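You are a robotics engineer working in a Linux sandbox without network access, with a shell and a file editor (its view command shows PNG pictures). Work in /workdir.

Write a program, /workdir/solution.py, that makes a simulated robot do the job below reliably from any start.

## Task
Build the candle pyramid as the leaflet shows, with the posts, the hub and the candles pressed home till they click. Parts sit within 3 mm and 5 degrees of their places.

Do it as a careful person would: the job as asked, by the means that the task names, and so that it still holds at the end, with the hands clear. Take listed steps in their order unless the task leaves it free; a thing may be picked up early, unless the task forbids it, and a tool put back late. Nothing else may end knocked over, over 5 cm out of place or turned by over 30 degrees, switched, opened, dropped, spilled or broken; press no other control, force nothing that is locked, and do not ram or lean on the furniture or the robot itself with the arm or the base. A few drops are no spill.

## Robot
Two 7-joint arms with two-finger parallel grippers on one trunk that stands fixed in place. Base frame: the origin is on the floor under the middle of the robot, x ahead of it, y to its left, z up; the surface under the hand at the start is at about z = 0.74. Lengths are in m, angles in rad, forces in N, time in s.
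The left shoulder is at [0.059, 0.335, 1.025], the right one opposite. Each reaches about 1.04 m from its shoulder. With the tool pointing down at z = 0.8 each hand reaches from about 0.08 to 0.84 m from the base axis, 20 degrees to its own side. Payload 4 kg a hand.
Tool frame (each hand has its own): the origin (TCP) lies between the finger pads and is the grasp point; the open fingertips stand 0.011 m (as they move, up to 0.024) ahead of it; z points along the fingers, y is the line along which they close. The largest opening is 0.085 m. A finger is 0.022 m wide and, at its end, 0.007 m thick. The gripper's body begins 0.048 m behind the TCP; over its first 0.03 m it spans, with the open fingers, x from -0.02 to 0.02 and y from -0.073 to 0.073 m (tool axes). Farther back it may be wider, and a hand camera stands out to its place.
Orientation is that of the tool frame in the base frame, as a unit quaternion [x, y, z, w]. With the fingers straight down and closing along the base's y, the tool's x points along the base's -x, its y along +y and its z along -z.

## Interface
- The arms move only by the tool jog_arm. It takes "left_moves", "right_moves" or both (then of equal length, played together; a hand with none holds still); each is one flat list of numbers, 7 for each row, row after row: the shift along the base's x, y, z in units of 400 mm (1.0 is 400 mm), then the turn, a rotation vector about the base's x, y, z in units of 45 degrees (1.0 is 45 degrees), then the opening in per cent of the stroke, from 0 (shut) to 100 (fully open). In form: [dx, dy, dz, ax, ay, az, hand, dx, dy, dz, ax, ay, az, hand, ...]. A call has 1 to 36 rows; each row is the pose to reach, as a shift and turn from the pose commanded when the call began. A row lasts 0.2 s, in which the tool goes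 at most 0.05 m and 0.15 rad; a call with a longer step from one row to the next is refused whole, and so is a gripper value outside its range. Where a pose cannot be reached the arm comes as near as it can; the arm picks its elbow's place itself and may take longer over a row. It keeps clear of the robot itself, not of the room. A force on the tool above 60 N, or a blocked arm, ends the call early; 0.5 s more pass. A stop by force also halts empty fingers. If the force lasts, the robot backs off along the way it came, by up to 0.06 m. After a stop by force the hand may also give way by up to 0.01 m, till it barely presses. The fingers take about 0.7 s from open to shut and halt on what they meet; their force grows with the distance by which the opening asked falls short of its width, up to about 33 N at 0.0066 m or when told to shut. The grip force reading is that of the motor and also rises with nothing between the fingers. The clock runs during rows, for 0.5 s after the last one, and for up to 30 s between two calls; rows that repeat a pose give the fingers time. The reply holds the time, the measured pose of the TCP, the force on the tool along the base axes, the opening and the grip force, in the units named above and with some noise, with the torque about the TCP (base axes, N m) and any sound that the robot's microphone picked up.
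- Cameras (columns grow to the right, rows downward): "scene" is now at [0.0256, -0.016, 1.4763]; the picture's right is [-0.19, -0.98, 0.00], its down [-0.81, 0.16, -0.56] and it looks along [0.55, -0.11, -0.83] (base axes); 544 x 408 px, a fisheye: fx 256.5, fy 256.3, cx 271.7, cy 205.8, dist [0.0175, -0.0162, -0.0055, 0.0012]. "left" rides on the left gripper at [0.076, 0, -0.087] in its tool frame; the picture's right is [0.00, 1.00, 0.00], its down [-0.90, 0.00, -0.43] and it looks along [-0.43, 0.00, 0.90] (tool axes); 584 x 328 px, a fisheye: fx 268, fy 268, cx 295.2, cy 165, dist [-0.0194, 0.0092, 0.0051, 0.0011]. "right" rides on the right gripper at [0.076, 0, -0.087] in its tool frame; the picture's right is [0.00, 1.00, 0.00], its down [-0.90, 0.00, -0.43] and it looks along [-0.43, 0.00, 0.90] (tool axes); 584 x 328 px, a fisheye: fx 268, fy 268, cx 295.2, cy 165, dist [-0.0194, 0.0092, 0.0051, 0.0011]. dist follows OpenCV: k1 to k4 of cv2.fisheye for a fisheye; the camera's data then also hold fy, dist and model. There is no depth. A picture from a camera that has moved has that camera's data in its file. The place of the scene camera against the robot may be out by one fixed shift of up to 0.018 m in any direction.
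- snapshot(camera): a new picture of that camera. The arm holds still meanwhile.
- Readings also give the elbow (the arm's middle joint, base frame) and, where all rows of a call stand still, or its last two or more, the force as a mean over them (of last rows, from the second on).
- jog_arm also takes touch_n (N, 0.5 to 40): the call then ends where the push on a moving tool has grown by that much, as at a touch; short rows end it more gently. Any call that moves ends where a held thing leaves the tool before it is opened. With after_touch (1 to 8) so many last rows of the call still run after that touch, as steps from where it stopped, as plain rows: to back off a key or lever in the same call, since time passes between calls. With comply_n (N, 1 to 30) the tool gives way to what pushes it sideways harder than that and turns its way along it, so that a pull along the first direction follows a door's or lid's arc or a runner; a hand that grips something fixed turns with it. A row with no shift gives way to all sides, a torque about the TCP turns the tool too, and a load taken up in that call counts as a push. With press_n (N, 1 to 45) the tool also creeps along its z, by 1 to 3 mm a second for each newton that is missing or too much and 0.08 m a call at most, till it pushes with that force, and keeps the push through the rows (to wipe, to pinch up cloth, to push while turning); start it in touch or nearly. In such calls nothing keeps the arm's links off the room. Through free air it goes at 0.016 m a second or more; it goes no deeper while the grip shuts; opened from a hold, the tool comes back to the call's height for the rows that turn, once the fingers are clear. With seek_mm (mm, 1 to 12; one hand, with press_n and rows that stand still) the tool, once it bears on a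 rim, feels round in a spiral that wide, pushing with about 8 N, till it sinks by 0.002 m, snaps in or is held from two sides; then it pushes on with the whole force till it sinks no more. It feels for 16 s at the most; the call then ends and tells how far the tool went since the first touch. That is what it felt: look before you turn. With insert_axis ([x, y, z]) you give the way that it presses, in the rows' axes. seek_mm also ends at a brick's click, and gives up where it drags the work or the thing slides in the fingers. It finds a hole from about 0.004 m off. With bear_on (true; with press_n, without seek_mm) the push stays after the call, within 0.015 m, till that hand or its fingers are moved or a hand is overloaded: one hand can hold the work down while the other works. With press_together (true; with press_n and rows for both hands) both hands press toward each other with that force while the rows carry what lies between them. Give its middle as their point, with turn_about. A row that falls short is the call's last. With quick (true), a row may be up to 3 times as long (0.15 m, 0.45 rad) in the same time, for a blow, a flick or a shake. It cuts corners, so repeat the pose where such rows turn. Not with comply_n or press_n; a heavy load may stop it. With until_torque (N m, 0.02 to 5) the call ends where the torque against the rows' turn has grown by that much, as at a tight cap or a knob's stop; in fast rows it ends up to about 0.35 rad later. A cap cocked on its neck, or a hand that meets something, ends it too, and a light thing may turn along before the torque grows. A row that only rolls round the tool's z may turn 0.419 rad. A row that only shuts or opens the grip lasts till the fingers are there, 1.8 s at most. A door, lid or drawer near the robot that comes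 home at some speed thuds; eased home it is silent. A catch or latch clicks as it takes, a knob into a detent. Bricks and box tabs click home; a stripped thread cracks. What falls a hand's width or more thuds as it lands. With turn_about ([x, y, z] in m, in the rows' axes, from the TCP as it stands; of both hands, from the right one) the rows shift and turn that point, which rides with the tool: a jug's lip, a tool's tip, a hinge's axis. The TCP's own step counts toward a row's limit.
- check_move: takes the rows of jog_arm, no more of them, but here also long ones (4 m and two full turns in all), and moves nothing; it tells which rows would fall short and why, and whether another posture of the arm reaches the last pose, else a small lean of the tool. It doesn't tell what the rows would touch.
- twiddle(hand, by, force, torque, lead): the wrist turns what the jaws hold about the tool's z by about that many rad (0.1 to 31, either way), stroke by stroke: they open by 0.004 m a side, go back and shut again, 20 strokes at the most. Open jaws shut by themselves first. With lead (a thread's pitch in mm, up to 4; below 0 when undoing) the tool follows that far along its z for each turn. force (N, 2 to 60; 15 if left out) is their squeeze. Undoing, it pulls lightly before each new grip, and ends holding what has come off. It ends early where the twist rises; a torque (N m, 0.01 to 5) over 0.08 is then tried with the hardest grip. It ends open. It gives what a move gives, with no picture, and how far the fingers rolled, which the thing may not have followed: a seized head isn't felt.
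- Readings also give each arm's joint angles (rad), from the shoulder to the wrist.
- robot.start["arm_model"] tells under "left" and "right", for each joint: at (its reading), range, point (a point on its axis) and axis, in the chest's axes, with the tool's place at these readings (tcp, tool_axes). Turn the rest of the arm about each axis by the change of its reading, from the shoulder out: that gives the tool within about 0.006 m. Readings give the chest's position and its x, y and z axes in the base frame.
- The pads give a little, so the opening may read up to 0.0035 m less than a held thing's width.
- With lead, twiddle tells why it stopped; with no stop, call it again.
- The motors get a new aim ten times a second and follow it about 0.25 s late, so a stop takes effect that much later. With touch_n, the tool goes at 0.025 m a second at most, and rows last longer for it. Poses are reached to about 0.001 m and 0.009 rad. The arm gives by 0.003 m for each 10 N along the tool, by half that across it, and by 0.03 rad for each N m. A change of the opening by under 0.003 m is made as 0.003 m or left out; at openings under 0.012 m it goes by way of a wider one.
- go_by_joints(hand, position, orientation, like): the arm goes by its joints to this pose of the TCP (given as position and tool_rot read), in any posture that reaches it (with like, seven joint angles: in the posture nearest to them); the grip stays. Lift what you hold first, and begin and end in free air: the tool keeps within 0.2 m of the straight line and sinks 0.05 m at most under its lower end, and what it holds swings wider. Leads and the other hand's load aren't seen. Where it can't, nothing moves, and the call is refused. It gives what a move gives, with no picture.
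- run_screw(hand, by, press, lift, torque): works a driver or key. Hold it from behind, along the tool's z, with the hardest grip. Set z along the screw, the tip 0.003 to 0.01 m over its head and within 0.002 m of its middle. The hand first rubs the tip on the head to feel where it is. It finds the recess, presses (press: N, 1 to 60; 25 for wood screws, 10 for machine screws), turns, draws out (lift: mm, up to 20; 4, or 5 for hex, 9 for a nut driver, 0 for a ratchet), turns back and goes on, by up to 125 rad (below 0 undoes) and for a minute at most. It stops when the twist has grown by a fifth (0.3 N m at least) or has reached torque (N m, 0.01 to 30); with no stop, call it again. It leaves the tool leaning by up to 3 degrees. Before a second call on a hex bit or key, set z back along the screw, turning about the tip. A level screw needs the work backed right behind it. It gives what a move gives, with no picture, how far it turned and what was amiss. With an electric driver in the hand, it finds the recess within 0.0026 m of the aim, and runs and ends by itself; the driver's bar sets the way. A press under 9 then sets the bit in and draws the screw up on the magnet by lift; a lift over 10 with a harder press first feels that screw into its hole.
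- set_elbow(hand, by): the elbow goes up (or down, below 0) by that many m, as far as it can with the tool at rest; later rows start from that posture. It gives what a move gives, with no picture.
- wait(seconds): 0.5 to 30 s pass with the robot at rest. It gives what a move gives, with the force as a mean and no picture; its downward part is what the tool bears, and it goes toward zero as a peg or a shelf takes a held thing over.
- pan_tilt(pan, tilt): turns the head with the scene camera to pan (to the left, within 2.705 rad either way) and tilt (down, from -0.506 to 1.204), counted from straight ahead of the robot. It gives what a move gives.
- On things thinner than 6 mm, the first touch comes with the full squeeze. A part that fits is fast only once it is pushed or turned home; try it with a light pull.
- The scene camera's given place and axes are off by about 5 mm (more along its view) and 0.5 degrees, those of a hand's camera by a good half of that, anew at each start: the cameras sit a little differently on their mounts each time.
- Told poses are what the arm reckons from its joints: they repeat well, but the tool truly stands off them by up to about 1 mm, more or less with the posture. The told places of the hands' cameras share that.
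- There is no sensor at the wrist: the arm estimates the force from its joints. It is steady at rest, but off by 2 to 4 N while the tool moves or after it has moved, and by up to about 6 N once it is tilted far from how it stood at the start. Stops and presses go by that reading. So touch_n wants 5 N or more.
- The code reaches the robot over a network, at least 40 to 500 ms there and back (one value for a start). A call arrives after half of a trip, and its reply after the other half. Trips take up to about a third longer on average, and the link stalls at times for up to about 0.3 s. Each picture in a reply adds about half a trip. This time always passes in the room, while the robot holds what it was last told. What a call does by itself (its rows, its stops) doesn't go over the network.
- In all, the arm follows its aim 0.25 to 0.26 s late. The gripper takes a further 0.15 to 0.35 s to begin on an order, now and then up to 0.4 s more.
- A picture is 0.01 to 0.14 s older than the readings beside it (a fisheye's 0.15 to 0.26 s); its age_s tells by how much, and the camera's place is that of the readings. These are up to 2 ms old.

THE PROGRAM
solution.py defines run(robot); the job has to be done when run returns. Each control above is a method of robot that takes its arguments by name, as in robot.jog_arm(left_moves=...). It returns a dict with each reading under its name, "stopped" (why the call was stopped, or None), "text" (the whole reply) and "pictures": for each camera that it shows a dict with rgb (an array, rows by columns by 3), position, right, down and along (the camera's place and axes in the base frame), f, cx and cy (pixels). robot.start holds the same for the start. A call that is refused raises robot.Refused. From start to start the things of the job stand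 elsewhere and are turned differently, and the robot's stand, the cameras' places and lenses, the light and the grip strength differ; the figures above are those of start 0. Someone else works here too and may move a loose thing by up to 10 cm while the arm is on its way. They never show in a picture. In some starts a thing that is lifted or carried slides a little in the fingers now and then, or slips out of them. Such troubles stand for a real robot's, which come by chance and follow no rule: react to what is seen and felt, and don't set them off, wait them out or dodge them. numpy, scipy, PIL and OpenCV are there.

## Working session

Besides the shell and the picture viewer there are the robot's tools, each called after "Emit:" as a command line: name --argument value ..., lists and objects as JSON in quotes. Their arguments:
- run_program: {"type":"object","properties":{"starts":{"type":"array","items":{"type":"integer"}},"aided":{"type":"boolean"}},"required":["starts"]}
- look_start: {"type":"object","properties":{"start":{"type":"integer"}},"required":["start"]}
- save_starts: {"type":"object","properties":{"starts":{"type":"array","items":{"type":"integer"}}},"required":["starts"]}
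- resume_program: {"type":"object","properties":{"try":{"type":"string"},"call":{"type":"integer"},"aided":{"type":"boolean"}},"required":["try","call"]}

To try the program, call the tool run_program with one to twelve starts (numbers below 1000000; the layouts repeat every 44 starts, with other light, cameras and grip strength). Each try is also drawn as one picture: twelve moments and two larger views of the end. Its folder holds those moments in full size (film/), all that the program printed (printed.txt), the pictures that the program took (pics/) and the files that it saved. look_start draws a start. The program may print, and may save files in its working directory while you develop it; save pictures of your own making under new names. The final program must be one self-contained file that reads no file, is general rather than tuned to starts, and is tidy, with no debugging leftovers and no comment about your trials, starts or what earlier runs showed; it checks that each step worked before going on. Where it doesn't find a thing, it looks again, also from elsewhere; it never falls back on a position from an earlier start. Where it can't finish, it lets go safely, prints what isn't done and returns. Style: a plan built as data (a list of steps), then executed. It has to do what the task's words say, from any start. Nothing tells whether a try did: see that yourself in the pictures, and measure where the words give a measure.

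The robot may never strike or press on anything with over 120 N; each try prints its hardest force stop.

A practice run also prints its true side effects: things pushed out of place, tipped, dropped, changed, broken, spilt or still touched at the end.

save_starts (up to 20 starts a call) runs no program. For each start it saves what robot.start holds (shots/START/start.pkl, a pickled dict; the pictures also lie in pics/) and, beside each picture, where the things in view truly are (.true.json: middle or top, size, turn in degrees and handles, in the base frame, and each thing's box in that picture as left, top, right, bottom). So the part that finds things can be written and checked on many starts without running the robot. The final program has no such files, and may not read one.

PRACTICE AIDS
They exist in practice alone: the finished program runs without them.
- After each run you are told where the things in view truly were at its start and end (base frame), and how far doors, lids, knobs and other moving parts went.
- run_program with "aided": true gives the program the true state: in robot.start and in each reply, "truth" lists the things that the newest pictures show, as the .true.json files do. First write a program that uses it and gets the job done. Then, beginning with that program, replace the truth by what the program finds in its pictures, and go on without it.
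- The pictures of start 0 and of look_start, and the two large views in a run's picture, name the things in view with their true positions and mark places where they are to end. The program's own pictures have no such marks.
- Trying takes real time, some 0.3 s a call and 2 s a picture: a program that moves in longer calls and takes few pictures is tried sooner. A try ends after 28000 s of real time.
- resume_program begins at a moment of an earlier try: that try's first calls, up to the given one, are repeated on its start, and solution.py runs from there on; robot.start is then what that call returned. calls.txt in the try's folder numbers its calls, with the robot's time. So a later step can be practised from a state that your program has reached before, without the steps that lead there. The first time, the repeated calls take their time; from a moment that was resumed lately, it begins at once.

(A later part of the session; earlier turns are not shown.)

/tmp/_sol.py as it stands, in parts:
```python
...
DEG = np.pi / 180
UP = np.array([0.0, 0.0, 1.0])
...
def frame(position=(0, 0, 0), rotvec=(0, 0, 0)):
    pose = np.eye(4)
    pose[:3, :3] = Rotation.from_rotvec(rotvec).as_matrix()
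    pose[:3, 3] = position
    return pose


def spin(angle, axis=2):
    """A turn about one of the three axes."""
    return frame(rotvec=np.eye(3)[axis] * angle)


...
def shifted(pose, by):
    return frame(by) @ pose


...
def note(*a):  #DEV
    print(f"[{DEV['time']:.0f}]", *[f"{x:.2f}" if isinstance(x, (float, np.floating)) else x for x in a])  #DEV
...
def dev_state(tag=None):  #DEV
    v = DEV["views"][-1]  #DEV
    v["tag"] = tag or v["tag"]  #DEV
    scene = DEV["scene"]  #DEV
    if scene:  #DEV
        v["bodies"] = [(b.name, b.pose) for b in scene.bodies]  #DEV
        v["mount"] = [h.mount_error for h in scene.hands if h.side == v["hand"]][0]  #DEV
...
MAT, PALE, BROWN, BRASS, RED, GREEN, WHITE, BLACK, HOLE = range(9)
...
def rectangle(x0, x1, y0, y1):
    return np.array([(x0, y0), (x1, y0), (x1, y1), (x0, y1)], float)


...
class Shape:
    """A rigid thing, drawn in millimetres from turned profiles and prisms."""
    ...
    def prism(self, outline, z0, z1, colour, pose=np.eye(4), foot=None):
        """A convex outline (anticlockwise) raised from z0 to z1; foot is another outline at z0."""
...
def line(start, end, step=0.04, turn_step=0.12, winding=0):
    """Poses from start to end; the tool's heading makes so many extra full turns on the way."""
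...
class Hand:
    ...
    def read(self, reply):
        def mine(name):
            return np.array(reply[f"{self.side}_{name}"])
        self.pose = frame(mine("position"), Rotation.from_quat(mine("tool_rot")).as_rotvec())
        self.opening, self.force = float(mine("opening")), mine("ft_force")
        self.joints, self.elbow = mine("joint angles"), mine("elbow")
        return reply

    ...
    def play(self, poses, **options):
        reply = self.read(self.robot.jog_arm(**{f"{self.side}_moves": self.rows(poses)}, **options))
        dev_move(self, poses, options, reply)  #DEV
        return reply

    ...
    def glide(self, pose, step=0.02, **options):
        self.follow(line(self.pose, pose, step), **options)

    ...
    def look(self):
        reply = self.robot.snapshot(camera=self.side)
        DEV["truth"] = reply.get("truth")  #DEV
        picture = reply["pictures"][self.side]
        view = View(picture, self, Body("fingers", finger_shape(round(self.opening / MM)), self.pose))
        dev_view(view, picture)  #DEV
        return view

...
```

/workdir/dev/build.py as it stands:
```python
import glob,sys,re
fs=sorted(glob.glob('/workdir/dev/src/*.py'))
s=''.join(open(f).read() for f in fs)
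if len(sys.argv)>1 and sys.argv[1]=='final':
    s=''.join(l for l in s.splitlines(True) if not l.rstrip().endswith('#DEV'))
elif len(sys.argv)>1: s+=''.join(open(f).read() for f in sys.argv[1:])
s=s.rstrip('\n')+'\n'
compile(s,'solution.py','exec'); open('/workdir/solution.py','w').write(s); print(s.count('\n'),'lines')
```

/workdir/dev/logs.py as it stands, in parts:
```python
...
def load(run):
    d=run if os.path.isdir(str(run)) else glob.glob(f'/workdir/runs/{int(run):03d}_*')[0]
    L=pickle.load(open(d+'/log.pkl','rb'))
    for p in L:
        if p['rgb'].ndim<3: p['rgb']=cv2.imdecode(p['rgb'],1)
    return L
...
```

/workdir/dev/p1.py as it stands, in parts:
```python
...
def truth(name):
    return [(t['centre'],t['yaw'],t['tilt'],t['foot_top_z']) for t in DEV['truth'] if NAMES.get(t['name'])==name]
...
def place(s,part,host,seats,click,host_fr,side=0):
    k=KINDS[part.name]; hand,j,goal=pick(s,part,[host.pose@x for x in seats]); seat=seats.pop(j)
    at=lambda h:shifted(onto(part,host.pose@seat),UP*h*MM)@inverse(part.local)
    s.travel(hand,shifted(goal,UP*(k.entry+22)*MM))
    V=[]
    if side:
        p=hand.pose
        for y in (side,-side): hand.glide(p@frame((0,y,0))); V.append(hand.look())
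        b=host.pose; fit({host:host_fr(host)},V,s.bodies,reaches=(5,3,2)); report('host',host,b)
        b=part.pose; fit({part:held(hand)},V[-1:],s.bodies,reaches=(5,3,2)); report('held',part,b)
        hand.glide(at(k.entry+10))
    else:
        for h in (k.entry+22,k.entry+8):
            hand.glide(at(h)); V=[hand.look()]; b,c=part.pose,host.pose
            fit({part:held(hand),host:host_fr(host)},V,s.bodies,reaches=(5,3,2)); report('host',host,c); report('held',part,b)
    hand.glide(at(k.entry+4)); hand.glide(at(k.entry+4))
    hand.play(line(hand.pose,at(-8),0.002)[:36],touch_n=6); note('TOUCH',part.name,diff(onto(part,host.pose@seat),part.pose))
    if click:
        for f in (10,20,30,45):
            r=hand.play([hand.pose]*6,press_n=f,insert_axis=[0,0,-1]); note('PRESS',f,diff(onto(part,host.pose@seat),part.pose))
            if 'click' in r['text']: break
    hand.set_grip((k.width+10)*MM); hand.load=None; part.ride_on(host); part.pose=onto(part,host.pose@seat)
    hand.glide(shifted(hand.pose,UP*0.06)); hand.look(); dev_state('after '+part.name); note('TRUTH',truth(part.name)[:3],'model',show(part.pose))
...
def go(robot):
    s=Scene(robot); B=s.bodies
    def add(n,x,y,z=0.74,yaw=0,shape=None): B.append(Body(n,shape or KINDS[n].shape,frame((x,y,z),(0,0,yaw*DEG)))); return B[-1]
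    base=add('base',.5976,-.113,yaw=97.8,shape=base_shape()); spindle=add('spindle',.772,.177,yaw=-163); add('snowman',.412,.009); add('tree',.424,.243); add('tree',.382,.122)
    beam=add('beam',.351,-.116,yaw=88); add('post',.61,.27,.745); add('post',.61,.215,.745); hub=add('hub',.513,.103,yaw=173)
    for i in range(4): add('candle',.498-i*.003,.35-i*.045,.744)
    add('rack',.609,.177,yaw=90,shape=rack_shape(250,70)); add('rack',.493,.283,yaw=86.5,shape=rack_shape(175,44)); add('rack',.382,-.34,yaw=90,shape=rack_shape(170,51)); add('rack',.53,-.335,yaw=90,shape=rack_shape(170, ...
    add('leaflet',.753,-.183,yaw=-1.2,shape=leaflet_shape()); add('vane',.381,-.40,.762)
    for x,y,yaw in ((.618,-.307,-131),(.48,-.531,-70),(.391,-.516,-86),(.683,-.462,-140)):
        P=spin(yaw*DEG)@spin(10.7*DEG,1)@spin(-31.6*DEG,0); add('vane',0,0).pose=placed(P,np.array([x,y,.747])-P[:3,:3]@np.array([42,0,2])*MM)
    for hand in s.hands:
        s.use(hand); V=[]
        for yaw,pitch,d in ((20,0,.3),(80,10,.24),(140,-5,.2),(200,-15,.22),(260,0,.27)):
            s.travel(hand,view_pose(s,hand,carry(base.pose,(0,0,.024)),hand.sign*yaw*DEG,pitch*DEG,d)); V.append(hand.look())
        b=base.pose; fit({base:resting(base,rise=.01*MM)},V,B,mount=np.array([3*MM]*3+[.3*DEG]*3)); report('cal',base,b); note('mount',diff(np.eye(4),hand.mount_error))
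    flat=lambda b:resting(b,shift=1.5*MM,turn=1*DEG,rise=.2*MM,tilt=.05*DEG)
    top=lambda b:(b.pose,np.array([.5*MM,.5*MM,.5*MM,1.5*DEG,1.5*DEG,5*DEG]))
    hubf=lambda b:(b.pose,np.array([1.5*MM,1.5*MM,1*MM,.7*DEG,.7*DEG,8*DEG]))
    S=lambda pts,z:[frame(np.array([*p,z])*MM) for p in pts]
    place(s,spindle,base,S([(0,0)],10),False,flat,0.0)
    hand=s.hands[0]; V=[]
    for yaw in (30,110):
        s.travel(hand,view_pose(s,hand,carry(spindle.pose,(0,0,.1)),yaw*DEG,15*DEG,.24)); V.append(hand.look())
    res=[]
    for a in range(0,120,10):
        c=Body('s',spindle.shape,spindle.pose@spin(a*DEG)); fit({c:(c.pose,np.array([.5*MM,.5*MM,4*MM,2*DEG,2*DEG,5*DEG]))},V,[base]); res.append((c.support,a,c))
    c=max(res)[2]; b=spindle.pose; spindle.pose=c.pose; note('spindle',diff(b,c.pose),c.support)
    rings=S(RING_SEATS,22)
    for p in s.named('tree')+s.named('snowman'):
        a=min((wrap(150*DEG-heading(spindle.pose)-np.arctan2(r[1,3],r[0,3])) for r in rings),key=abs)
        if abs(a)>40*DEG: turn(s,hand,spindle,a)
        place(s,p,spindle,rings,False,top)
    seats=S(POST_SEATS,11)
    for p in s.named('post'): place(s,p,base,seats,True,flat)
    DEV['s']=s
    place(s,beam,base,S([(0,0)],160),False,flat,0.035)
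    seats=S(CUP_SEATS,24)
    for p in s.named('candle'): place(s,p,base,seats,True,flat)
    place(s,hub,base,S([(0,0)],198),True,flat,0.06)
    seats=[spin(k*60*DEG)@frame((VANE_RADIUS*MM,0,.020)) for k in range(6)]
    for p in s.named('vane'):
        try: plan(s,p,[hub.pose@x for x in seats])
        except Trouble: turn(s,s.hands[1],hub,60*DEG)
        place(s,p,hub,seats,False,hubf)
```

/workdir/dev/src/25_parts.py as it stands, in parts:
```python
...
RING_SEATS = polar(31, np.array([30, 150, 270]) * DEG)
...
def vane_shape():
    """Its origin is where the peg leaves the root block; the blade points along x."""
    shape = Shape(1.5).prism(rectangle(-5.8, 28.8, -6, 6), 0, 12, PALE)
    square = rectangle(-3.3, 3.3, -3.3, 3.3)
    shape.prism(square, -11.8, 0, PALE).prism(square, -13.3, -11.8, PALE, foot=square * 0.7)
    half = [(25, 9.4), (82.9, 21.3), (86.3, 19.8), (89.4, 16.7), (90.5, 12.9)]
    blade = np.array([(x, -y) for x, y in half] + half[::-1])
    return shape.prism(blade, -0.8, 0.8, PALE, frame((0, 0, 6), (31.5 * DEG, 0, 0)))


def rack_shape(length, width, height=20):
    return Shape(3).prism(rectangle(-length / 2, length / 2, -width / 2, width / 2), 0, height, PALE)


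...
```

View /workdir/start0/pics/000_scene.png

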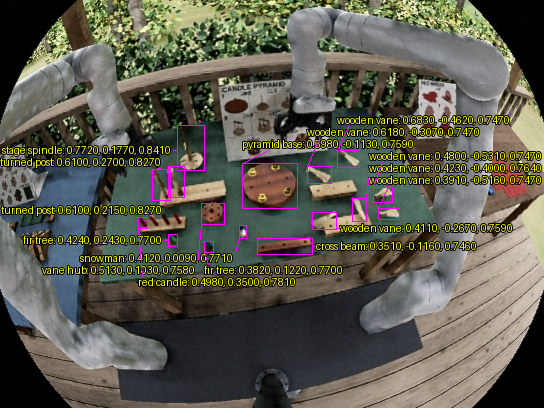

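```bash
cd /workdir; cat dev/mock.py; ls runs shots/0 shots/0/pics; cat runs/00[5-9]*/printed.txt | cut -c1-260 | tail -60
```

```text
import pickle,sys,numpy as np,runpy,os
from scipy.spatial.transform import Rotation as R
class Mock:
    class Refused(Exception): pass
    def __init__(s,n):
        s.start=pickle.load(open(f'/workdir/shots/{n}/start.pkl','rb')); s.st={k:v for k,v in s.start.items() if k not in('pictures','arm_model')}; s.st['text']=''
        s.G=runpy.run_path('/workdir/solution.py'); s.h={k:s.G['Hand'](s,k) for k in ('left','right')}
    def jog_arm(s,left_moves=None,right_moves=None,**k):
        for side,m in (('left',left_moves),('right',right_moves)):
            if m is None: continue
            m=np.reshape(m,(-1,7)); assert len(m)<=36
            p0=np.array(s.st[side+'_position']); R0=R.from_quat(s.st[side+'_tool_rot']); pl,Rl=p0,R0; h=s.h[side]
            for r in m:
                p=p0+r[:3]*.4; Q=R.from_rotvec(r[3:6]*np.pi/4)*R0
                assert np.linalg.norm(p-pl)<=.05 and (Q*Rl.inv()).magnitude()<=.15,(np.linalg.norm(p-pl),(Q*Rl.inv()).magnitude()); pl,Rl=p,Q
                T=s.G['frame'](p,Q.as_rotvec()); _,el,_,ro=h.posture(T); q=list(s.st[side+' _'[1]+'joint angles']); last=np.pi-h.sign*q[6]
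                ro=np.clip(last+s.G['wrap'](ro-last),.2,6.08); q[6]=(np.pi-ro)*h.sign; s.st[side+'_joint angles']=q
            s.st[side+'_position']=p; s.st[side+'_tool_rot']=Q.as_quat(); s.st[side+'_elbow']=el; s.st[side+'_opening']=max(m[-1,6]*.00085,.014); s.st['time']+=len(m)*.2+.7
        return dict(s.st)
    def set_elbow(s,**k): return dict(s.st)
    def wait(s,**k): return dict(s.st)
    def snapshot(s,camera):
        p=dict(s.start['pictures'][camera]); T=s.G['frame'](s.st[camera+'_position'],R.from_quat(s.st[camera+'_tool_rot']).as_rotvec())@s.G['CAMERA_IN_TOOL']
        p.update(rgb=np.full_like(p['rgb'],90),position=T[:3,3],right=T[:3,0],down=T[:3,1],along=T[:3,2]); return dict(pictures={camera:p},truth=[])
if __name__=='__main__':
    os.makedirs('/tmp/mock',exist_ok=True); os.chdir('/tmp/mock'); m=Mock(int(sys.argv[1])); m.G['run'](m)
runs:
002_start1
003_start0
004_start0
005_start0
006_start0
007_start0
008_start0
009_start0
010_start0

shots/0:
pics
start.pkl

shots/0/pics:
000_left.json
000_left.png
000_left.true.json
000_right.json
000_right.png
000_right.true.json
000_scene.json
000_scene.png
000_scene.true.json
[269]    mv r 3 [574.4 -97.  839.7] err [-1.   0.2  0. ][-0.5  0.3  0.1] w 17.30 F [0.8 0.9 2.8]  
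[269] host spindle [-0.2  0.6  0.3][ 1.   0.1 -0.8] sup 0.66 0.43 193 sd [0.2 0.3 0.2 0.3 0.2 0.3]
[269] held snowman [0.6 0.  0.2][-0.1 -0.3 -0. ] sup 0.75 0.30 127 sd [0.5 0.1 0.6 0.3 0.7 0.4]
[270]    mv r 3 [575.4 -97.3 836.8] err [0.3 0.3 0.8][ 0.1 -0.5  0.1] w 17.30 F [2.4 1.9 2.1]  
[272]    mv r 3 [575.1 -98.2 835.6] err [ 0.  -0.6 -0.4][ 0.2  0.1 -0. ] w 17.30 F [2.1 2.5 1.7]  
[274]    mv r 10 [574.2 -97.1 824. ] err [-0.9  0.5  8. ][0.2 0.2 0. ] w 17.30 F [0.1 1.5 4. ] {'touch_n': 6} stopped in row 9 (right hand): the force on the tool changed by as much as was asked; the commanded pose now lies on the row's line, as far along as t
[274] TOUCH snowman [-1.1  0.7 -0. ][ 0.2  0.2 -0. ]
[275]    mv r 2 [575.2 -97.4 824.1] err [ 1.  -0.3  0.1][0. 0. 0.] w 27.60 F [1.5 1.1 1.3]  
[277]    mv r 6 [574.9 -97.2 884. ] err [-0.3  0.2 -0.1][ 0.  -0.  -0.1] w 27.90 F [2.2 0.2 0. ]  
[277] TRUTH [([0.57, -0.094, 0.804], 117.0, 3, [0.772, 0.836])] model [572.3 -95.8 776.2][135.   -3.3   0.5]
[277] plan post 1.78 left pitch 15 open 42.00
[282]    mv r 21 [ 359.9 -560.1 1080. ] err [-0.1 -0.1  0. ][-0.4 -0.2  0.3] w 27.90 F [ 2.4  1.8 -0.2]  
[288]    mv l 24 [555.3 349.  980.5] err [ 0.3 -0.4  0.7][ 0.1  0.3 -0.1] w 42.00 F [ 0.5  1.1 -0.5]  
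[291]    mv l 11 [616.7 282.6 947.5] err [-0.4  0.3 -0.6][-0.2 -0.1 -0.2] w 42.00 F [ 0.5 -1.2 -0.1]  
[291] pre post [1.4 3.2 1.9][ 0.5 -0.4 -0. ] sup 0.72 0.24 181 sd [0.6 0.9 0.7 0.4 0.2 0. ]
[292]    mv l 3 [614.7 280.9 936.1] err [-0.5  0.3  0.5][0.  0.1 0.3] w 42.00 F [1.2 0.2 0.1]  
[295]    mv l 5 [611.1 271.1 896.5] err [ 0.8 -0.8 -0.4][-0.1 -0.4  0.2] w 42.00 F [ 0.8 -1.5  0.1] {'touch_n': 10} 
[297]    mv l 2 [611.1 271.  896.3] err [ 0.  -0.1 -0.2][ 0.1  0.1 -0. ] w 19.60 F [ 0.8 -1.3  0.1]  
[298]    mv l 6 [611.1 271.8 931.5] err [0.  0.8 0.2][-0.  0. -0.] w 19.60 F [1.1 1.3 0.1]  
[303]    mv l 17 [585.5 -44.3 935.6] err [-0.3 -1.1  0.3][ 0.  -0.1 -0.2] w 19.60 F [-0.2  1.2 -1.5]  
[304]    mv l 3 [585.9 -42.8 935.2] err [ 0.1  0.4 -0.1][ 0.2 -0.1  0. ] w 19.60 F [-0.4  0.4 -0.5]  
[304] host base [ 1.3 -1.2  0.2][-0.   0.  -0.1] sup 0.73 0.60 412 sd [0.1 0.1 0.2 0.  0.  0.1]
[304] held post [-1.9 -2.1  0.5][-0.2  0.7  0.1] sup 0.79 0.40 180 sd [0.6 0.1 0.6 0.1 0.3 0.5]
[305]    mv l 3 [587. -42. 921.] err [-0.1  0.7  0. ][-0.2  0.1 -0. ] w 19.60 F [ 0.1 -0.6  0.8]  
[305] host base [-0.2  0.2  0.2][-0.   0.   0.1] sup 0.74 0.60 396 sd [0.1 0.1 0.1 0.  0.  0.1]
[305] held post [0.2 0.4 0.1][0.1 0.  0. ] sup 0.77 0.40 176 sd [0.6 0.1 0.6 0.1 0.3 0.5]
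[307]    mv l 3 [587.1 -43.6 917.2] err [ 0.5 -0.9  0.1][-0.1  0.1 -0. ] w 19.60 F [ 0.4 -0.3  1.4]  
[308]    mv l 3 [586.3 -42.3 917.2] err [-0.3  0.4  0.1][-0.1  0.1 -0. ] w 19.60 F [-1.3 -0.1  1.2]  
[311]    mv l 13 [586.4 -42.6 903.5] err [-0.2  0.1 11.4][0.1 0.1 0. ] w 19.60 F [-0.1 -0.3  1.1] {'touch_n': 6} stopped in row 11 (left hand): the force on the tool changed by as much as was asked; the commanded pose now lies on the row's line, as far along a
[311] TOUCH post [-0.5  0.2  3.4][0.1 0.1 0. ]
[312]    mv l 6 [587.5 -43.4 902.2] err [ 1.1 -0.8 -1.3][-0.3  0.1 -0.2] w 19.60 F [ 2.6 -2.2  8.5] {'press_n': 10, 'insert_axis': [0, 0, -1]}  heard: snap
[312] PRESS 10 [ 0.3 -1.4  2.1][-0.3  0.2 -0. ]
[314]    mv l 6 [587.6 -43.4 902.1] err [ 0.1  0.  -0.1][-0.2 -0.3  0. ] w 19.90 F [-0.2 -0.5 19.5] {'press_n': 20, 'insert_axis': [0, 0, -1]} 
[314] PRESS 20 [ 1.1 -2.   2. ][-0.5 -0.  -0. ]
[316]    mv l 6 [587.6 -43.6 897.2] err [ 0.  -0.2 -4.9][-0.4 -0.3  0.1] w 19.60 F [-1.6 -1.2 26.2] {'press_n': 30, 'insert_axis': [0, 0, -1]} 
[316] PRESS 30 [ 1.7 -3.2 -2.8][-0.9 -0.3 -0. ]
[318]    mv l 6 [588.3 -44.7 866.1] err [  0.7  -1.1 -31.1][0.1 0.3 0.1] w 18.10 F [-1.6  0.9 27.6] {'press_n': 45, 'insert_axis': [0, 0, -1]} 
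[318] PRESS 45 [  1.7  -4.2 -33.9][-0.8 -0.  -0. ]
[319]    mv l 2 [588.3 -44.6 866. ] err [ 0.   0.1 -0.1][0. 0. 0.] w 30.40 F [0.8 0.3 0.4]  
[321]    mv l 5 [586.  -42.4 907. ] err [ -2.3   2.2 -19. ][ 1.  -0.1  0. ] w 30.40 F [-0.6 -1.4  0.4]  
Traceback (most recent call last):
  File "solution.py", line 935, in run
    try: go(robot)
         ~~^^^^^^^
  File "solution.py", line 970, in go
    for p in s.named('post'): place(s,p,base,seats,True,flat)
                              ~~~~~^^^^^^^^^^^^^^^^^^^^^^^^^^
  File "solution.py", line 922, in place
    hand.glide(shifted(hand.pose,UP*0.06)); hand.look(); dev_state('after '+part.name); note('TRUTH',truth(part.name)[:3],'model',show(part.pose))
    ~~~~~~~~~~^^^^^^^^^^^^^^^^^^^^^^^^^^^^
  File "solution.py", line 703, in glide
    self.follow(line(self.pose, pose, step), **options)
    ~~~~~~~~~~~^^^^^^^^^^^^^^^^^^^^^^^^^^^^^^^^^^^^^^^^
  File "solution.py", line 700, in follow
    raise Trouble(f"the {self.side} hand did not get there ({stopped or 'out of reach'})")
<run_path>.Trouble: the left hand did not get there (out of reach)
```

```bash
cd /workdir/dev; cat t21.py | head -40; cat p2.py | head -30; python3 - <<'E'
import json,glob
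for f in sorted(glob.glob('/workdir/shots/0/pics/*.true.json')):
    for t in json.load(open(f))['things']: print(f[-20:],t)
    break
E
```

```text
from joint import *
L=load(10); L9=load(9); L6=load(6); L7=load(7)
hl,hr=map(H,pickle.load(open('m0.pkl','rb')))
HH=lambda p:hl if p['hand']=='left' else hr
Vs=lambda idx,L=L:[view_of(L[i],HH(L[i])) for i in idx]
flat=lambda b:resting(b,rise=.01*MM,tilt=.01*DEG)
ims=[]
def do(make,gs,sc=3,free=None,**k):
    G=[]
    for b,V,fr,oth,n in gs:
        b.shape=make(); fit({b:fr(b)},V,oth,reaches=(8,4,2)); G.append((b,V,fr,oth))
    print(b.name); par=jointfit(make,free,G,rounds=8,**k)
    for b,V,fr,oth,n in gs: ims.extend(draw(V[i],[b],oth,scale=sc,pad=8) for i in n)
R=lambda x,y,yaw:Body('rack',None,frame((x,y,.74),(0,0,yaw*DEG)))
def r1(l=125,w=35,h=18): return rack_shape(2*l,2*w,h)
def r2(l=87,w=22,h=18): return rack_shape(2*l,2*w,h)
def r3(l=85,w=25,h=20): return rack_shape(2*l,2*w,h)
do(r1,[(R(.61,.175,90),Vs([35,36,37,43,44,45,46,48,49]),flat,[],[])])
do(r2,[(R(.493,.284,86.5),Vs([35,36,39,40,41,42,44]),flat,[],[2])],sc=2)
rk=R(.381,-.34,90); do(r3,[(rk,Vs(range(23,27))+Vs(range(17,21),L6),flat,[],[])])
def vane(back=5.8,front=28.8,wide=6.,high=12.,peg=3.3,deep=13.3,start=25.,end=90.,w0=9.4,w1=21.,thick=1.,pitch=31.5,mid=6.,cut=7.6,tip=2.2,ch=2.):
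    s=Shape(1.5).prism(rectangle(-back,front,-wide,wide),0,high,PALE); q=rectangle(-peg,peg,-peg,peg)
    s.prism(q,ch-deep,0,PALE).prism(q,-deep,ch-deep,PALE,foot=q*tip/peg)
    half=[(start,w0),(end-cut,w1),(end-.55*cut,w1-.2*cut),(end-.15*cut,w1-.6*cut),(end,w1-1.1*cut)]
    return s.prism(np.array([(x,-y) for x,y in half]+half[::-1]),-thick,thick,PALE,frame((0,0,mid),(pitch*DEG,0,0)))
def ly(x,y,yaw):
    P=spin(yaw*DEG)@spin(10.7*DEG,1)@spin(-31.6*DEG,0); return Body('vane',None,placed(P,np.array([x,y,.747])-P[:3,:3]@np.array([42,0,2])*MM))
fr=lambda v:(frame(carry(v.pose,(0.03,0,0))),np.array([4*MM]*3+[6*DEG]*3))
gs=[(ly(.618,-.307,-131),Vs(range(18,23))+Vs(range(10,17),L6),fr,[],[0,1,3,4]),(Body('vane',None,frame((.381,-.40,.76))),Vs(range(23,27))+Vs(range(17,21),L6)+Vs([15],L7),fr,[rk],[1,2,3]),(ly(.391,-.516,-86),Vs([23,26])+Vs([15,17],L7),fr,[],[2])]
do(vane,gs,free='back front wide high peg deep start end w0 w1 pitch mid cut tip'.split())
for g in gs: b=g[0]; P=carry(b.pose,b.shape.corners); print(np.sort(P[:,2])[:6]*1000, carry(b.pose,(b.shape.corners.min(0)+b.shape.corners.max(0))/2)*1000,np.ptp(b.shape.corners,axis=0)*1000)
sheet(ims,'../v/a.png')

Kind = namedtuple("Kind", "shape grip_at width spins pitches entry")
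ROUND = np.arange(24) * 15 * DEG
KINDS = {
    "spindle": Kind(spindle_shape(), (0, 0, 175), 8, ROUND, (0, 15, 30), 16),
    "snowman": Kind(snowman_shape(), (0, 0, 48), 18, ROUND, (10, 20, 30), 8),
    "tree": Kind(tree_shape(), (0, 0, 42), 20, ROUND, (10, 20, 30), 8),
    "post": Kind(post_shape(), (0, 0, 150), 20, ROUND, (0, 15,30), 13),
    "beam": Kind(beam_shape(), (0, 0, 25.5), 26, (0, np.pi), (0,15,-15), 55),
    "candle": Kind(candle_shape(), (0, 0, 68), 14, ROUND, (0, 15), 14),
    "hub": Kind(hub_shape(), (0, 0, 44.5), 17, ROUND, (0,15), 15),
    "vane": Kind(vane_shape(), (13, 0, 27), 12, (0,), (0, 12, -12, 24), 13),
}
NAMES={'pyramid base':'base','stage spindle':'spindle','snowman':'snowman','fir tree':'tree','cross beam':'beam','wooden vane':'vane','turned post':'post','vane hub':'hub','red candle':'candle'}
class Scene:
    def __init__(s, robot):
        s.robot=robot; s.hands=[Hand(robot,'left'),Hand(robot,'right')]; s.bodies=[]; s.floor=0.74; DEV['scene']=s
    def named(s,n): return [b for b in s.bodies if b.name==n]
    def room(s,hand,*without):
        other=[h for h in s.hands if h is not hand][0]
        return Room([b for b in s.bodies if b not in without and b is not hand.load]+[Body('arm',wrist_shape(),other.pose)],s.floor)
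    def travel(s,hand,pose): hand.follow(s.room(hand).route(hand,pose))
    def park(s,hand):
        goal=placed(tool_down(hand.sign*60*DEG),(0.36,hand.sign*0.56,1.08))
        if gap(hand.pose,goal)[0]>0.01: s.travel(hand,goal)
    def use(s,hand):
        for h in s.hands:
            if h is not hand: s.park(h)
        dz=hand.posture(hand.pose)[1][2]-hand.elbow[2]
        if dz>0.02: hand.read(s.robot.set_elbow(hand=hand.side,by=float(dz))); note('elbow',dz,hand.posture(hand.pose)[1][2]-hand.elbow[2])
s/000_left.true.json {'name': 'pyramid base', 'centre': [0.598, -0.113, 0.759], 'size': [0.2, 0.2, 0.038], 'yaw': -82.0, 'tilt': 0, 'foot_top_z': [0.74, 0.778], 'box': [69, 112, 151, 218]}
s/000_left.true.json {'name': 'stage spindle', 'centre': [0.772, 0.177, 0.841], 'size': [0.094, 0.094, 0.203], 'yaw': -163.0, 'tilt': 0, 'foot_top_z': [0.74, 0.943], 'box': [232, 234, 284, 339]}
s/000_left.true.json {'name': 'snowman', 'centre': [0.412, 0.009, 0.771], 'size': [0.023, 0.023, 0.063], 'yaw': -18.0, 'tilt': 0, 'foot_top_z': [0.74, 0.803], 'box': [116, 52, 148, 73]}
s/000_left.true.json {'name': 'fir tree', 'centre': [0.424, 0.243, 0.77], 'size': [0.024, 0.024, 0.06], 'yaw': 26.0, 'tilt': 0, 'foot_top_z': [0.74, 0.8], 'box': [282, 47, 299, 64]}
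s/000_left.true.json {'name': 'fir tree', 'centre': [0.382, 0.122, 0.77], 'size': [0.024, 0.024, 0.06], 'yaw': -101.0, 'tilt': 0, 'foot_top_z': [0.74, 0.8], 'box': [189, 23, 213, 42]}
s/000_left.true.json {'name': 'cross beam', 'centre': [0.351, -0.116, 0.746], 'size': [0.17, 0.026, 0.012], 'yaw': 88.0, 'tilt': 0, 'foot_top_z': [0.74, 0.752], 'box': [46, 16, 125, 61]}
s/000_left.true.json {'name': 'wooden vane', 'centre': [0.411, -0.267, 0.759], 'size': [0.094, 0.036, 0.03], 'yaw': 114.0, 'tilt': 18, 'foot_top_z': [0.735, 0.784], 'box': [22, 63, 49, 102]}
s/000_left.true.json {'name': 'wooden vane', 'centre': [0.391, -0.516, 0.747], 'size': [0.094, 0.036, 0.03], 'yaw': -86.0, 'tilt': 32, 'foot_top_z': [0.716, 0.777]}
s/000_left.true.json {'name': 'wooden vane', 'centre': [0.423, -0.4, 0.764], 'size': [0.094, 0.036, 0.03], 'yaw': 0.0, 'tilt': 2, 'foot_top_z': [0.747, 0.78], 'box': [-9, 76, 16, 126]}
s/000_left.true.json {'name': 'wooden vane', 'centre': [0.48, -0.531, 0.747], 'size': [0.094, 0.036, 0.03], 'yaw': -70.0, 'tilt': 32, 'foot_top_z': [0.716, 0.777], 'box': [-9, 117, 0, 140]}
s/000_left.true.json {'name': 'wooden vane', 'centre': [0.618, -0.307, 0.747], 'size': [0.094, 0.036, 0.03], 'yaw': -131.0, 'tilt': 32, 'foot_top_z': [0.716, 0.777], 'box': [41, 158, 68, 194]}
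s/000_left.true.json {'name': 'wooden vane', 'centre': [0.683, -0.462, 0.747], 'size': [0.094, 0.036, 0.03], 'yaw': -140.0, 'tilt': 32, 'foot_top_z': [0.716, 0.777], 'box': [21, 181, 43, 214]}
s/000_left.true.json {'name': 'turned post', 'centre': [0.61, 0.27, 0.827], 'size': [0.02, 0.02, 0.165], 'yaw': -90.0, 'tilt': 0, 'foot_top_z': [0.745, 0.91], 'box': [301, 173, 324, 246]}
s/000_left.true.json {'name': 'turned post', 'centre': [0.61, 0.215, 0.827], 'size': [0.02, 0.02, 0.165], 'yaw': -90.0, 'tilt': 0, 'foot_top_z': [0.745, 0.91], 'box': [255, 173, 280, 246]}
s/000_left.true.json {'name': 'vane hub', 'centre': [0.513, 0.103, 0.758], 'size': [0.076, 0.076, 0.036], 'yaw': 173.0, 'tilt': 0, 'foot_top_z': [0.74, 0.776], 'box': [173, 92, 225, 146]}
s/000_left.true.json {'name': 'red candle', 'centre': [0.498, 0.35, 0.781], 'size': [0.014, 0.014, 0.074], 'yaw': -94.0, 'tilt': 0, 'foot_top_z': [0.744, 0.818], 'box': [360, 104, 381, 125]}
```

```bash
cd /workdir/dev; python3 - <<'E'
import re
p='src/25_parts.py'; s=open(p).read()
a=s.index('    shape = Shape(1.5).prism(rectangle(-5.8, 28.8'); b=s.index('def rack_shape')
s=s[:a]+'''    shape = Shape(1.5).prism(rectangle(-5.8, 28, -5.9, 5.9), 0, 11.8, PALE)
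    square = rectangle(-3.4, 3.4, -3.4, 3.4)
    shape.prism(square, -11.7, 0, PALE).prism(square, -13.7, -11.7, PALE, foot=square * 0.65)
    half = [(24.7, 9.3), (81.4, 20.5), (84.6, 19.1), (87.4, 16.3), (88.4, 12.8)]
    blade = np.array([(x, -y) for x, y in half] + half[::-1])
    return shape.prism(blade, -1, 1, PALE, frame((0, 0, 5.8), (30.3 * DEG, 0, 0)))


'''+s[b:]
s=s.replace('def rack_shape(length, width, height=20)','def rack_shape(length, width, height=18)')
open(p,'w').write(s)
p='p1.py'; s=open(p).read()
s=s.replace("(0, 0, 44.5), 17","(0, 0, 42.5), 16").replace("S([(0,0)],10),False,flat,0.0","S([(0,0)],8),False,flat,0.0").replace("S(RING_SEATS,22)","S(RING_SEATS,26)").replace("S([(0,0)],160)","S([(0,0)],159)").replace("S([(0,0)],198)","S([(0,0)],198.5)").replace("0,.020))","0,.0182))")
s=s.replace("rack_shape(175,44)","rack_shape(170,45)").replace("rack_shape(170,51)","rack_shape(170,50,22)").replace("spin(10.7*DEG,1)@spin(-31.6*DEG,0)","spin(10.6*DEG,1)@spin(-29.8*DEG,0)").replace("np.array([42,0,2])","np.array([41.5,0,2])")
s=s.replace("for f in (10,20,30,45):","for f in (8,12,16,20,25):").replace("if 'click' in r['text']: break","if 'heard' in r['text']: break")
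s=s.replace("hand.glide(shifted(hand.pose,UP*0.06)); hand.look(); dev_state('after","up=shifted(hand.pose,UP*0.06); hand.play(line(hand.pose,up,0.02)); hand.glide(up); hand.look(); dev_state('after")
s=s.replace("note('TRUTH',truth(part.name)[:3]","note('TRUTH',truth(part.name)[:6]")
open(p,'w').write(s)
E
python3 build.py p1.py; python3 mock.py 0 2>&1 | grep -v " mv " | cut -c1-150 | tail -50
```

```text
981 lines
[622] PRESS 16 [ 0.  0. -8.][-0. -0.  0.]
[624] PRESS 20 [ 0.  0. -8.][-0. -0.  0.]
[626] PRESS 25 [ 0.  0. -8.][-0. -0.  0.]
[630] TRUTH [] model [ 597.6 -113.   938.5][157.8   0.    0. ]
[630] plan vane 2.93 right pitch 0 open 34.00
[630] plan vane 2.93 right pitch 0 open 34.00
[637] pre vane [0. 0. 0.][0. 0. 0.] sup 0.00 0.00 489 sd [4. 4. 4. 6. 6. 6.]
[653] host hub [ 0. -0.  0.][ 0.  0. -0.] sup 0.00 0.00 101 sd [1.5 1.5 1.  0.7 0.7 8. ]
[653] held vane [ 0. -0. -0.][-0. -0.  0.] sup 0.00 0.00 176 sd [1.5 0.4 1.5 0.4 2.  0.5]
[654] host hub [0. 0. 0.][ 0.  0. -0.] sup 0.00 0.00 111 sd [1.5 1.5 1.  0.7 0.7 8. ]
[654] held vane [ 0. -0. -0.][ 0. -0.  0.] sup 0.00 0.00 176 sd [1.5 0.4 1.5 0.4 2.  0.5]
[660] TOUCH vane [ 0. -0. -8.][-0. -0. -0.]
[664] TRUTH [] model [ 571.7 -102.4  956.7][157.8   0.    0. ]
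[664] plan vane 2.60 right pitch -12 open 26.00
[664] plan vane 2.60 right pitch -12 open 26.00
[675] pre vane [0. 0. 0.][0. 0. 0.] sup 0.00 0.00 393 sd [4. 4. 4. 6. 6. 6.]
[687] host hub [ 0. -0.  0.][0. 0. 0.] sup 0.00 0.00 214 sd [1.5 1.5 1.  0.7 0.7 8. ]
[687] held vane [ 0.  0. -0.][-0. -0.  0.] sup 0.00 0.00 80 sd [1.5 0.4 1.5 0.4 2.  0.5]
[689] host hub [0. 0. 0.][0. 0. 0.] sup 0.00 0.00 198 sd [1.5 1.5 1.  0.7 0.7 8. ]
[689] held vane [0. 0. 0.][-0.  0.  0.] sup 0.00 0.00 80 sd [1.5 0.4 1.5 0.4 2.  0.5]
[694] TOUCH vane [-0. -0. -8.][-0.  0.  0.]
[698] TRUTH [] model [ 575.5 -130.2  956.7][-142.2    0.     0. ]
[698] plan vane 2.70 right pitch -12 open 26.00
[698] plan vane 2.70 right pitch -12 open 26.00
[708] pre vane [0. 0. 0.][0. 0. 0.] sup 0.00 0.00 393 sd [4. 4. 4. 6. 6. 6.]
[719] host hub [0. 0. 0.][0. 0. 0.] sup 0.00 0.00 188 sd [1.5 1.5 1.  0.7 0.7 8. ]
[719] held vane [0. 0. 0.][ 0.  0. -0.] sup 0.00 0.00 80 sd [1.5 0.4 1.5 0.4 2.  0.5]
[721] host hub [0. 0. 0.][0. 0. 0.] sup 0.00 0.00 172 sd [1.5 1.5 1.  0.7 0.7 8. ]
[721] held vane [0. 0. 0.][ 0.  0. -0.] sup 0.00 0.00 80 sd [1.5 0.4 1.5 0.4 2.  0.5]
[726] TOUCH vane [ 0. -0. -8.][-0. -0. -0.]
[730] TRUTH [] model [ 601.4 -140.7  956.7][-82.2   0.    0. ]
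[730] plan vane 2.86 right pitch 24 open 26.00
[730] plan vane 2.86 right pitch 24 open 26.00
[738] pre vane [0. 0. 0.][0. 0. 0.] sup 0.00 0.00 604 sd [4. 4. 4. 6. 6. 6.]
[757] host hub [0. 0. 0.][0. 0. 0.] sup 0.00 0.00 181 sd [1.5 1.5 1.  0.7 0.7 8. ]
[757] held vane [0. 0. 0.][-0. -0.  0.] sup 0.00 0.00 134 sd [1.5 0.4 1.5 0.4 2.  0.5]
[758] host hub [0. 0. 0.][0. 0. 0.] sup 0.00 0.00 183 sd [1.5 1.5 1.  0.7 0.7 8. ]
[758] held vane [-0. -0. -0.][-0. -0. -0.] sup 0.00 0.00 134 sd [1.5 0.4 1.5 0.4 2.  0.5]
[764] TOUCH vane [ 0. -0. -8.][-0. -0.  0.]
[768] TRUTH [] model [593.8 -85.3 956.7][97.8  0.   0. ]
[768] turn 60.00 0.07
[782] TRUTH [] [ 597.6 -113.   938.5][-142.2    0.     0. ]
[782] plan vane 9.36 right pitch 24 open 26.00
[795] pre vane [0. 0. 0.][0. 0. 0.] sup 0.00 0.00 553 sd [4. 4. 4. 6. 6. 6.]
[817] host hub [0. 0. 0.][ 0.  0. -0.] sup 0.00 0.00 71 sd [1.5 1.5 1.  0.7 0.7 8. ]
[817] held vane [-0. -0.  0.][ 0. -0.  0.] sup 0.00 0.00 175 sd [1.5 0.4 1.5 0.4 2.  0.5]
[818] host hub [ 0. -0.  0.][ 0.  0. -0.] sup 0.00 0.00 83 sd [1.5 1.5 1.  0.7 0.7 8. ]
[818] held vane [ 0. -0.  0.][ 0. -0. -0.] sup 0.00 0.00 175 sd [1.5 0.4 1.5 0.4 2.  0.5]
[824] TOUCH vane [-0.  0. -8.][ 0.  0. -0.]
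[828] TRUTH [] model [593.8 -85.3 956.7][97.8  0.   0. ]
```

Emit:
run_program --starts '[0]' --aided true

```text
start 0: the program crashed; ended at 818 s after 427 calls; force stops 0; side effects: none; picture: runs/011_start0/film.png
truly, at the start (base frame, m): pyramid base middle [0.598, -0.113, 0.759], turned -82.0 degrees; stage spindle middle [0.772, 0.177, 0.841], turned -163.0 degrees; snowman middle [0.412, 0.009, 0.771], turned -18.0 degrees; fir tree middle [0.424, 0.243, 0.77], turned 26.0 degrees; fir tree middle [0.382, 0.122, 0.77], turned -101.0 degrees; cross beam middle [0.351, -0.116, 0.746], turned 88.0 degrees; wooden vane middle [0.411, -0.267, 0.759], turned 114.0 degrees; wooden vane middle [0.391, -0.516, 0.747], turned -86.0 degrees; wooden vane middle [0.423, -0.4, 0.764], turned 0.0 degrees; wooden vane middle [0.48, -0.531, 0.747], turned -70.0 degrees; wooden vane middle [0.618, -0.307, 0.747], turned -131.0 degrees; wooden vane middle [0.683, -0.462, 0.747], turned -140.0 degrees; turned post middle [0.61, 0.27, 0.827], turned -90.0 degrees; turned post middle [0.61, 0.215, 0.827], turned -90.0 degrees; vane hub middle [0.513, 0.103, 0.758], turned 173.0 degrees; red candle middle [0.498, 0.35, 0.781], turned -94.0 degrees
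truly, at the end (base frame, m): 
 0.2 -0.4] w 35.20 F [ 1.4  0.7 -0.6]  
[796]    mv r 6 [ 594.2 -113.8  979.4] err [-0.1 -0.5 -0.1][0.3 0.2 0.1] w 35.20 F [0.1 2.  0.6] {'touch_n': 10} 
[797]    mv r 2 [ 594.2 -113.8  979.5] err [0.  0.  0.1][0. 0. 0.] w 0.00 F [0.1 2.  0.7]  
[800]    mv r 13 [ 594.9 -112.9  979.5] err [0.3 0.4 0. ][-0.2 -0.1  0.2] w 0.00 F [1.  1.4 0.1]  
[802]    mv r 2 [ 594.9 -112.9  979.6] err [0.  0.  0.1][0. 0. 0.] w 34.80 F [0.8 1.4 0.2]  
[804]    mv r 6 [ 594.7 -112.9 1049.4] err [-0.2  0.  -0.2][ 0.1 -0.1 -0. ] w 34.80 F [ 1.2  1.3 -1.2]  
[804] TRUTH [] [ 594.4 -113.   937. ][-137.4   -0.    -0.5]
[804] plan vane 8.33 right pitch 24 open 26.00
[810]    mv r 24 [ 670.2 -369.9  959. ] err [0.6 0.  0.5][-0.   0.3 -0.1] w 26.00 F [-0.6  1.4 -0.9]  
[814]    mv r 19 [ 702.  -494.3  811.3] err [-0.5  0.2 -1. ][-0.3  0.   0.2] w 26.00 F [-0.4 -0.1 -0.3]  
[816]    mv r 5 [ 674.5 -484.2  845.9] err [-0.3  0.  -0. ][ 0.2 -0.2  0.1] w 26.00 F [ 0.5 -0.3 -2.2]  
[818]    mv r 7 [ 713.7 -522.4  814.7] err [-11.3  10.3   7.8][-0.3 -0.2 -0.5] w 26.00 F [ 1.5 -1.2 -0.2]   right hand out of reach, approached as far as the arm can: row 5 (row 5: joint 4 at its end (1 is at the shoulder); short by 0.018 m and 0.0 rad)
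Traceback (most recent call last):
  File "solution.py", line 936, in run
    try: go(robot)
         ~~^^^^^^^
  File "solution.py", line 981, in go
    place(s,p,hub,seats,False,hubf)
    ~~~~~^^^^^^^^^^^^^^^^^^^^^^^^^^
  File "solution.py", line 902, in place
    k=KINDS[part.name]; hand,j,goal=pick(s,part,[host.pose@x for x in seats]); seat=seats.pop(j)
                                    ~~~~^^^^^^^^^^^^^^^^^^^^^^^^^^^^^^^^^^^^^
  File "solution.py", line 889, in pick
    hand.glide(pre@frame((0,0.04,-0.02))); V.append(hand.look()); hand.glide(pre@frame((0,-0.04,-0.02))); V.append(hand.look())
                                                                  ~~~~~~~~~~^^^^^^^^^^^^^^^^^^^^^^^^^^^^
  File "solution.py", line 704, in glide
    self.follow(line(self.pose, pose, step), **options)
    ~~~~~~~~~~~^^^^^^^^^^^^^^^^^^^^^^^^^^^^^^^^^^^^^^^^
  File "solution.py", line 701, in follow
    raise Trouble(f"the {self.side} hand did not get there ({stopped or 'out of reach'})")
<run_path>.Trouble: the right hand did not get there (out of reach)
```

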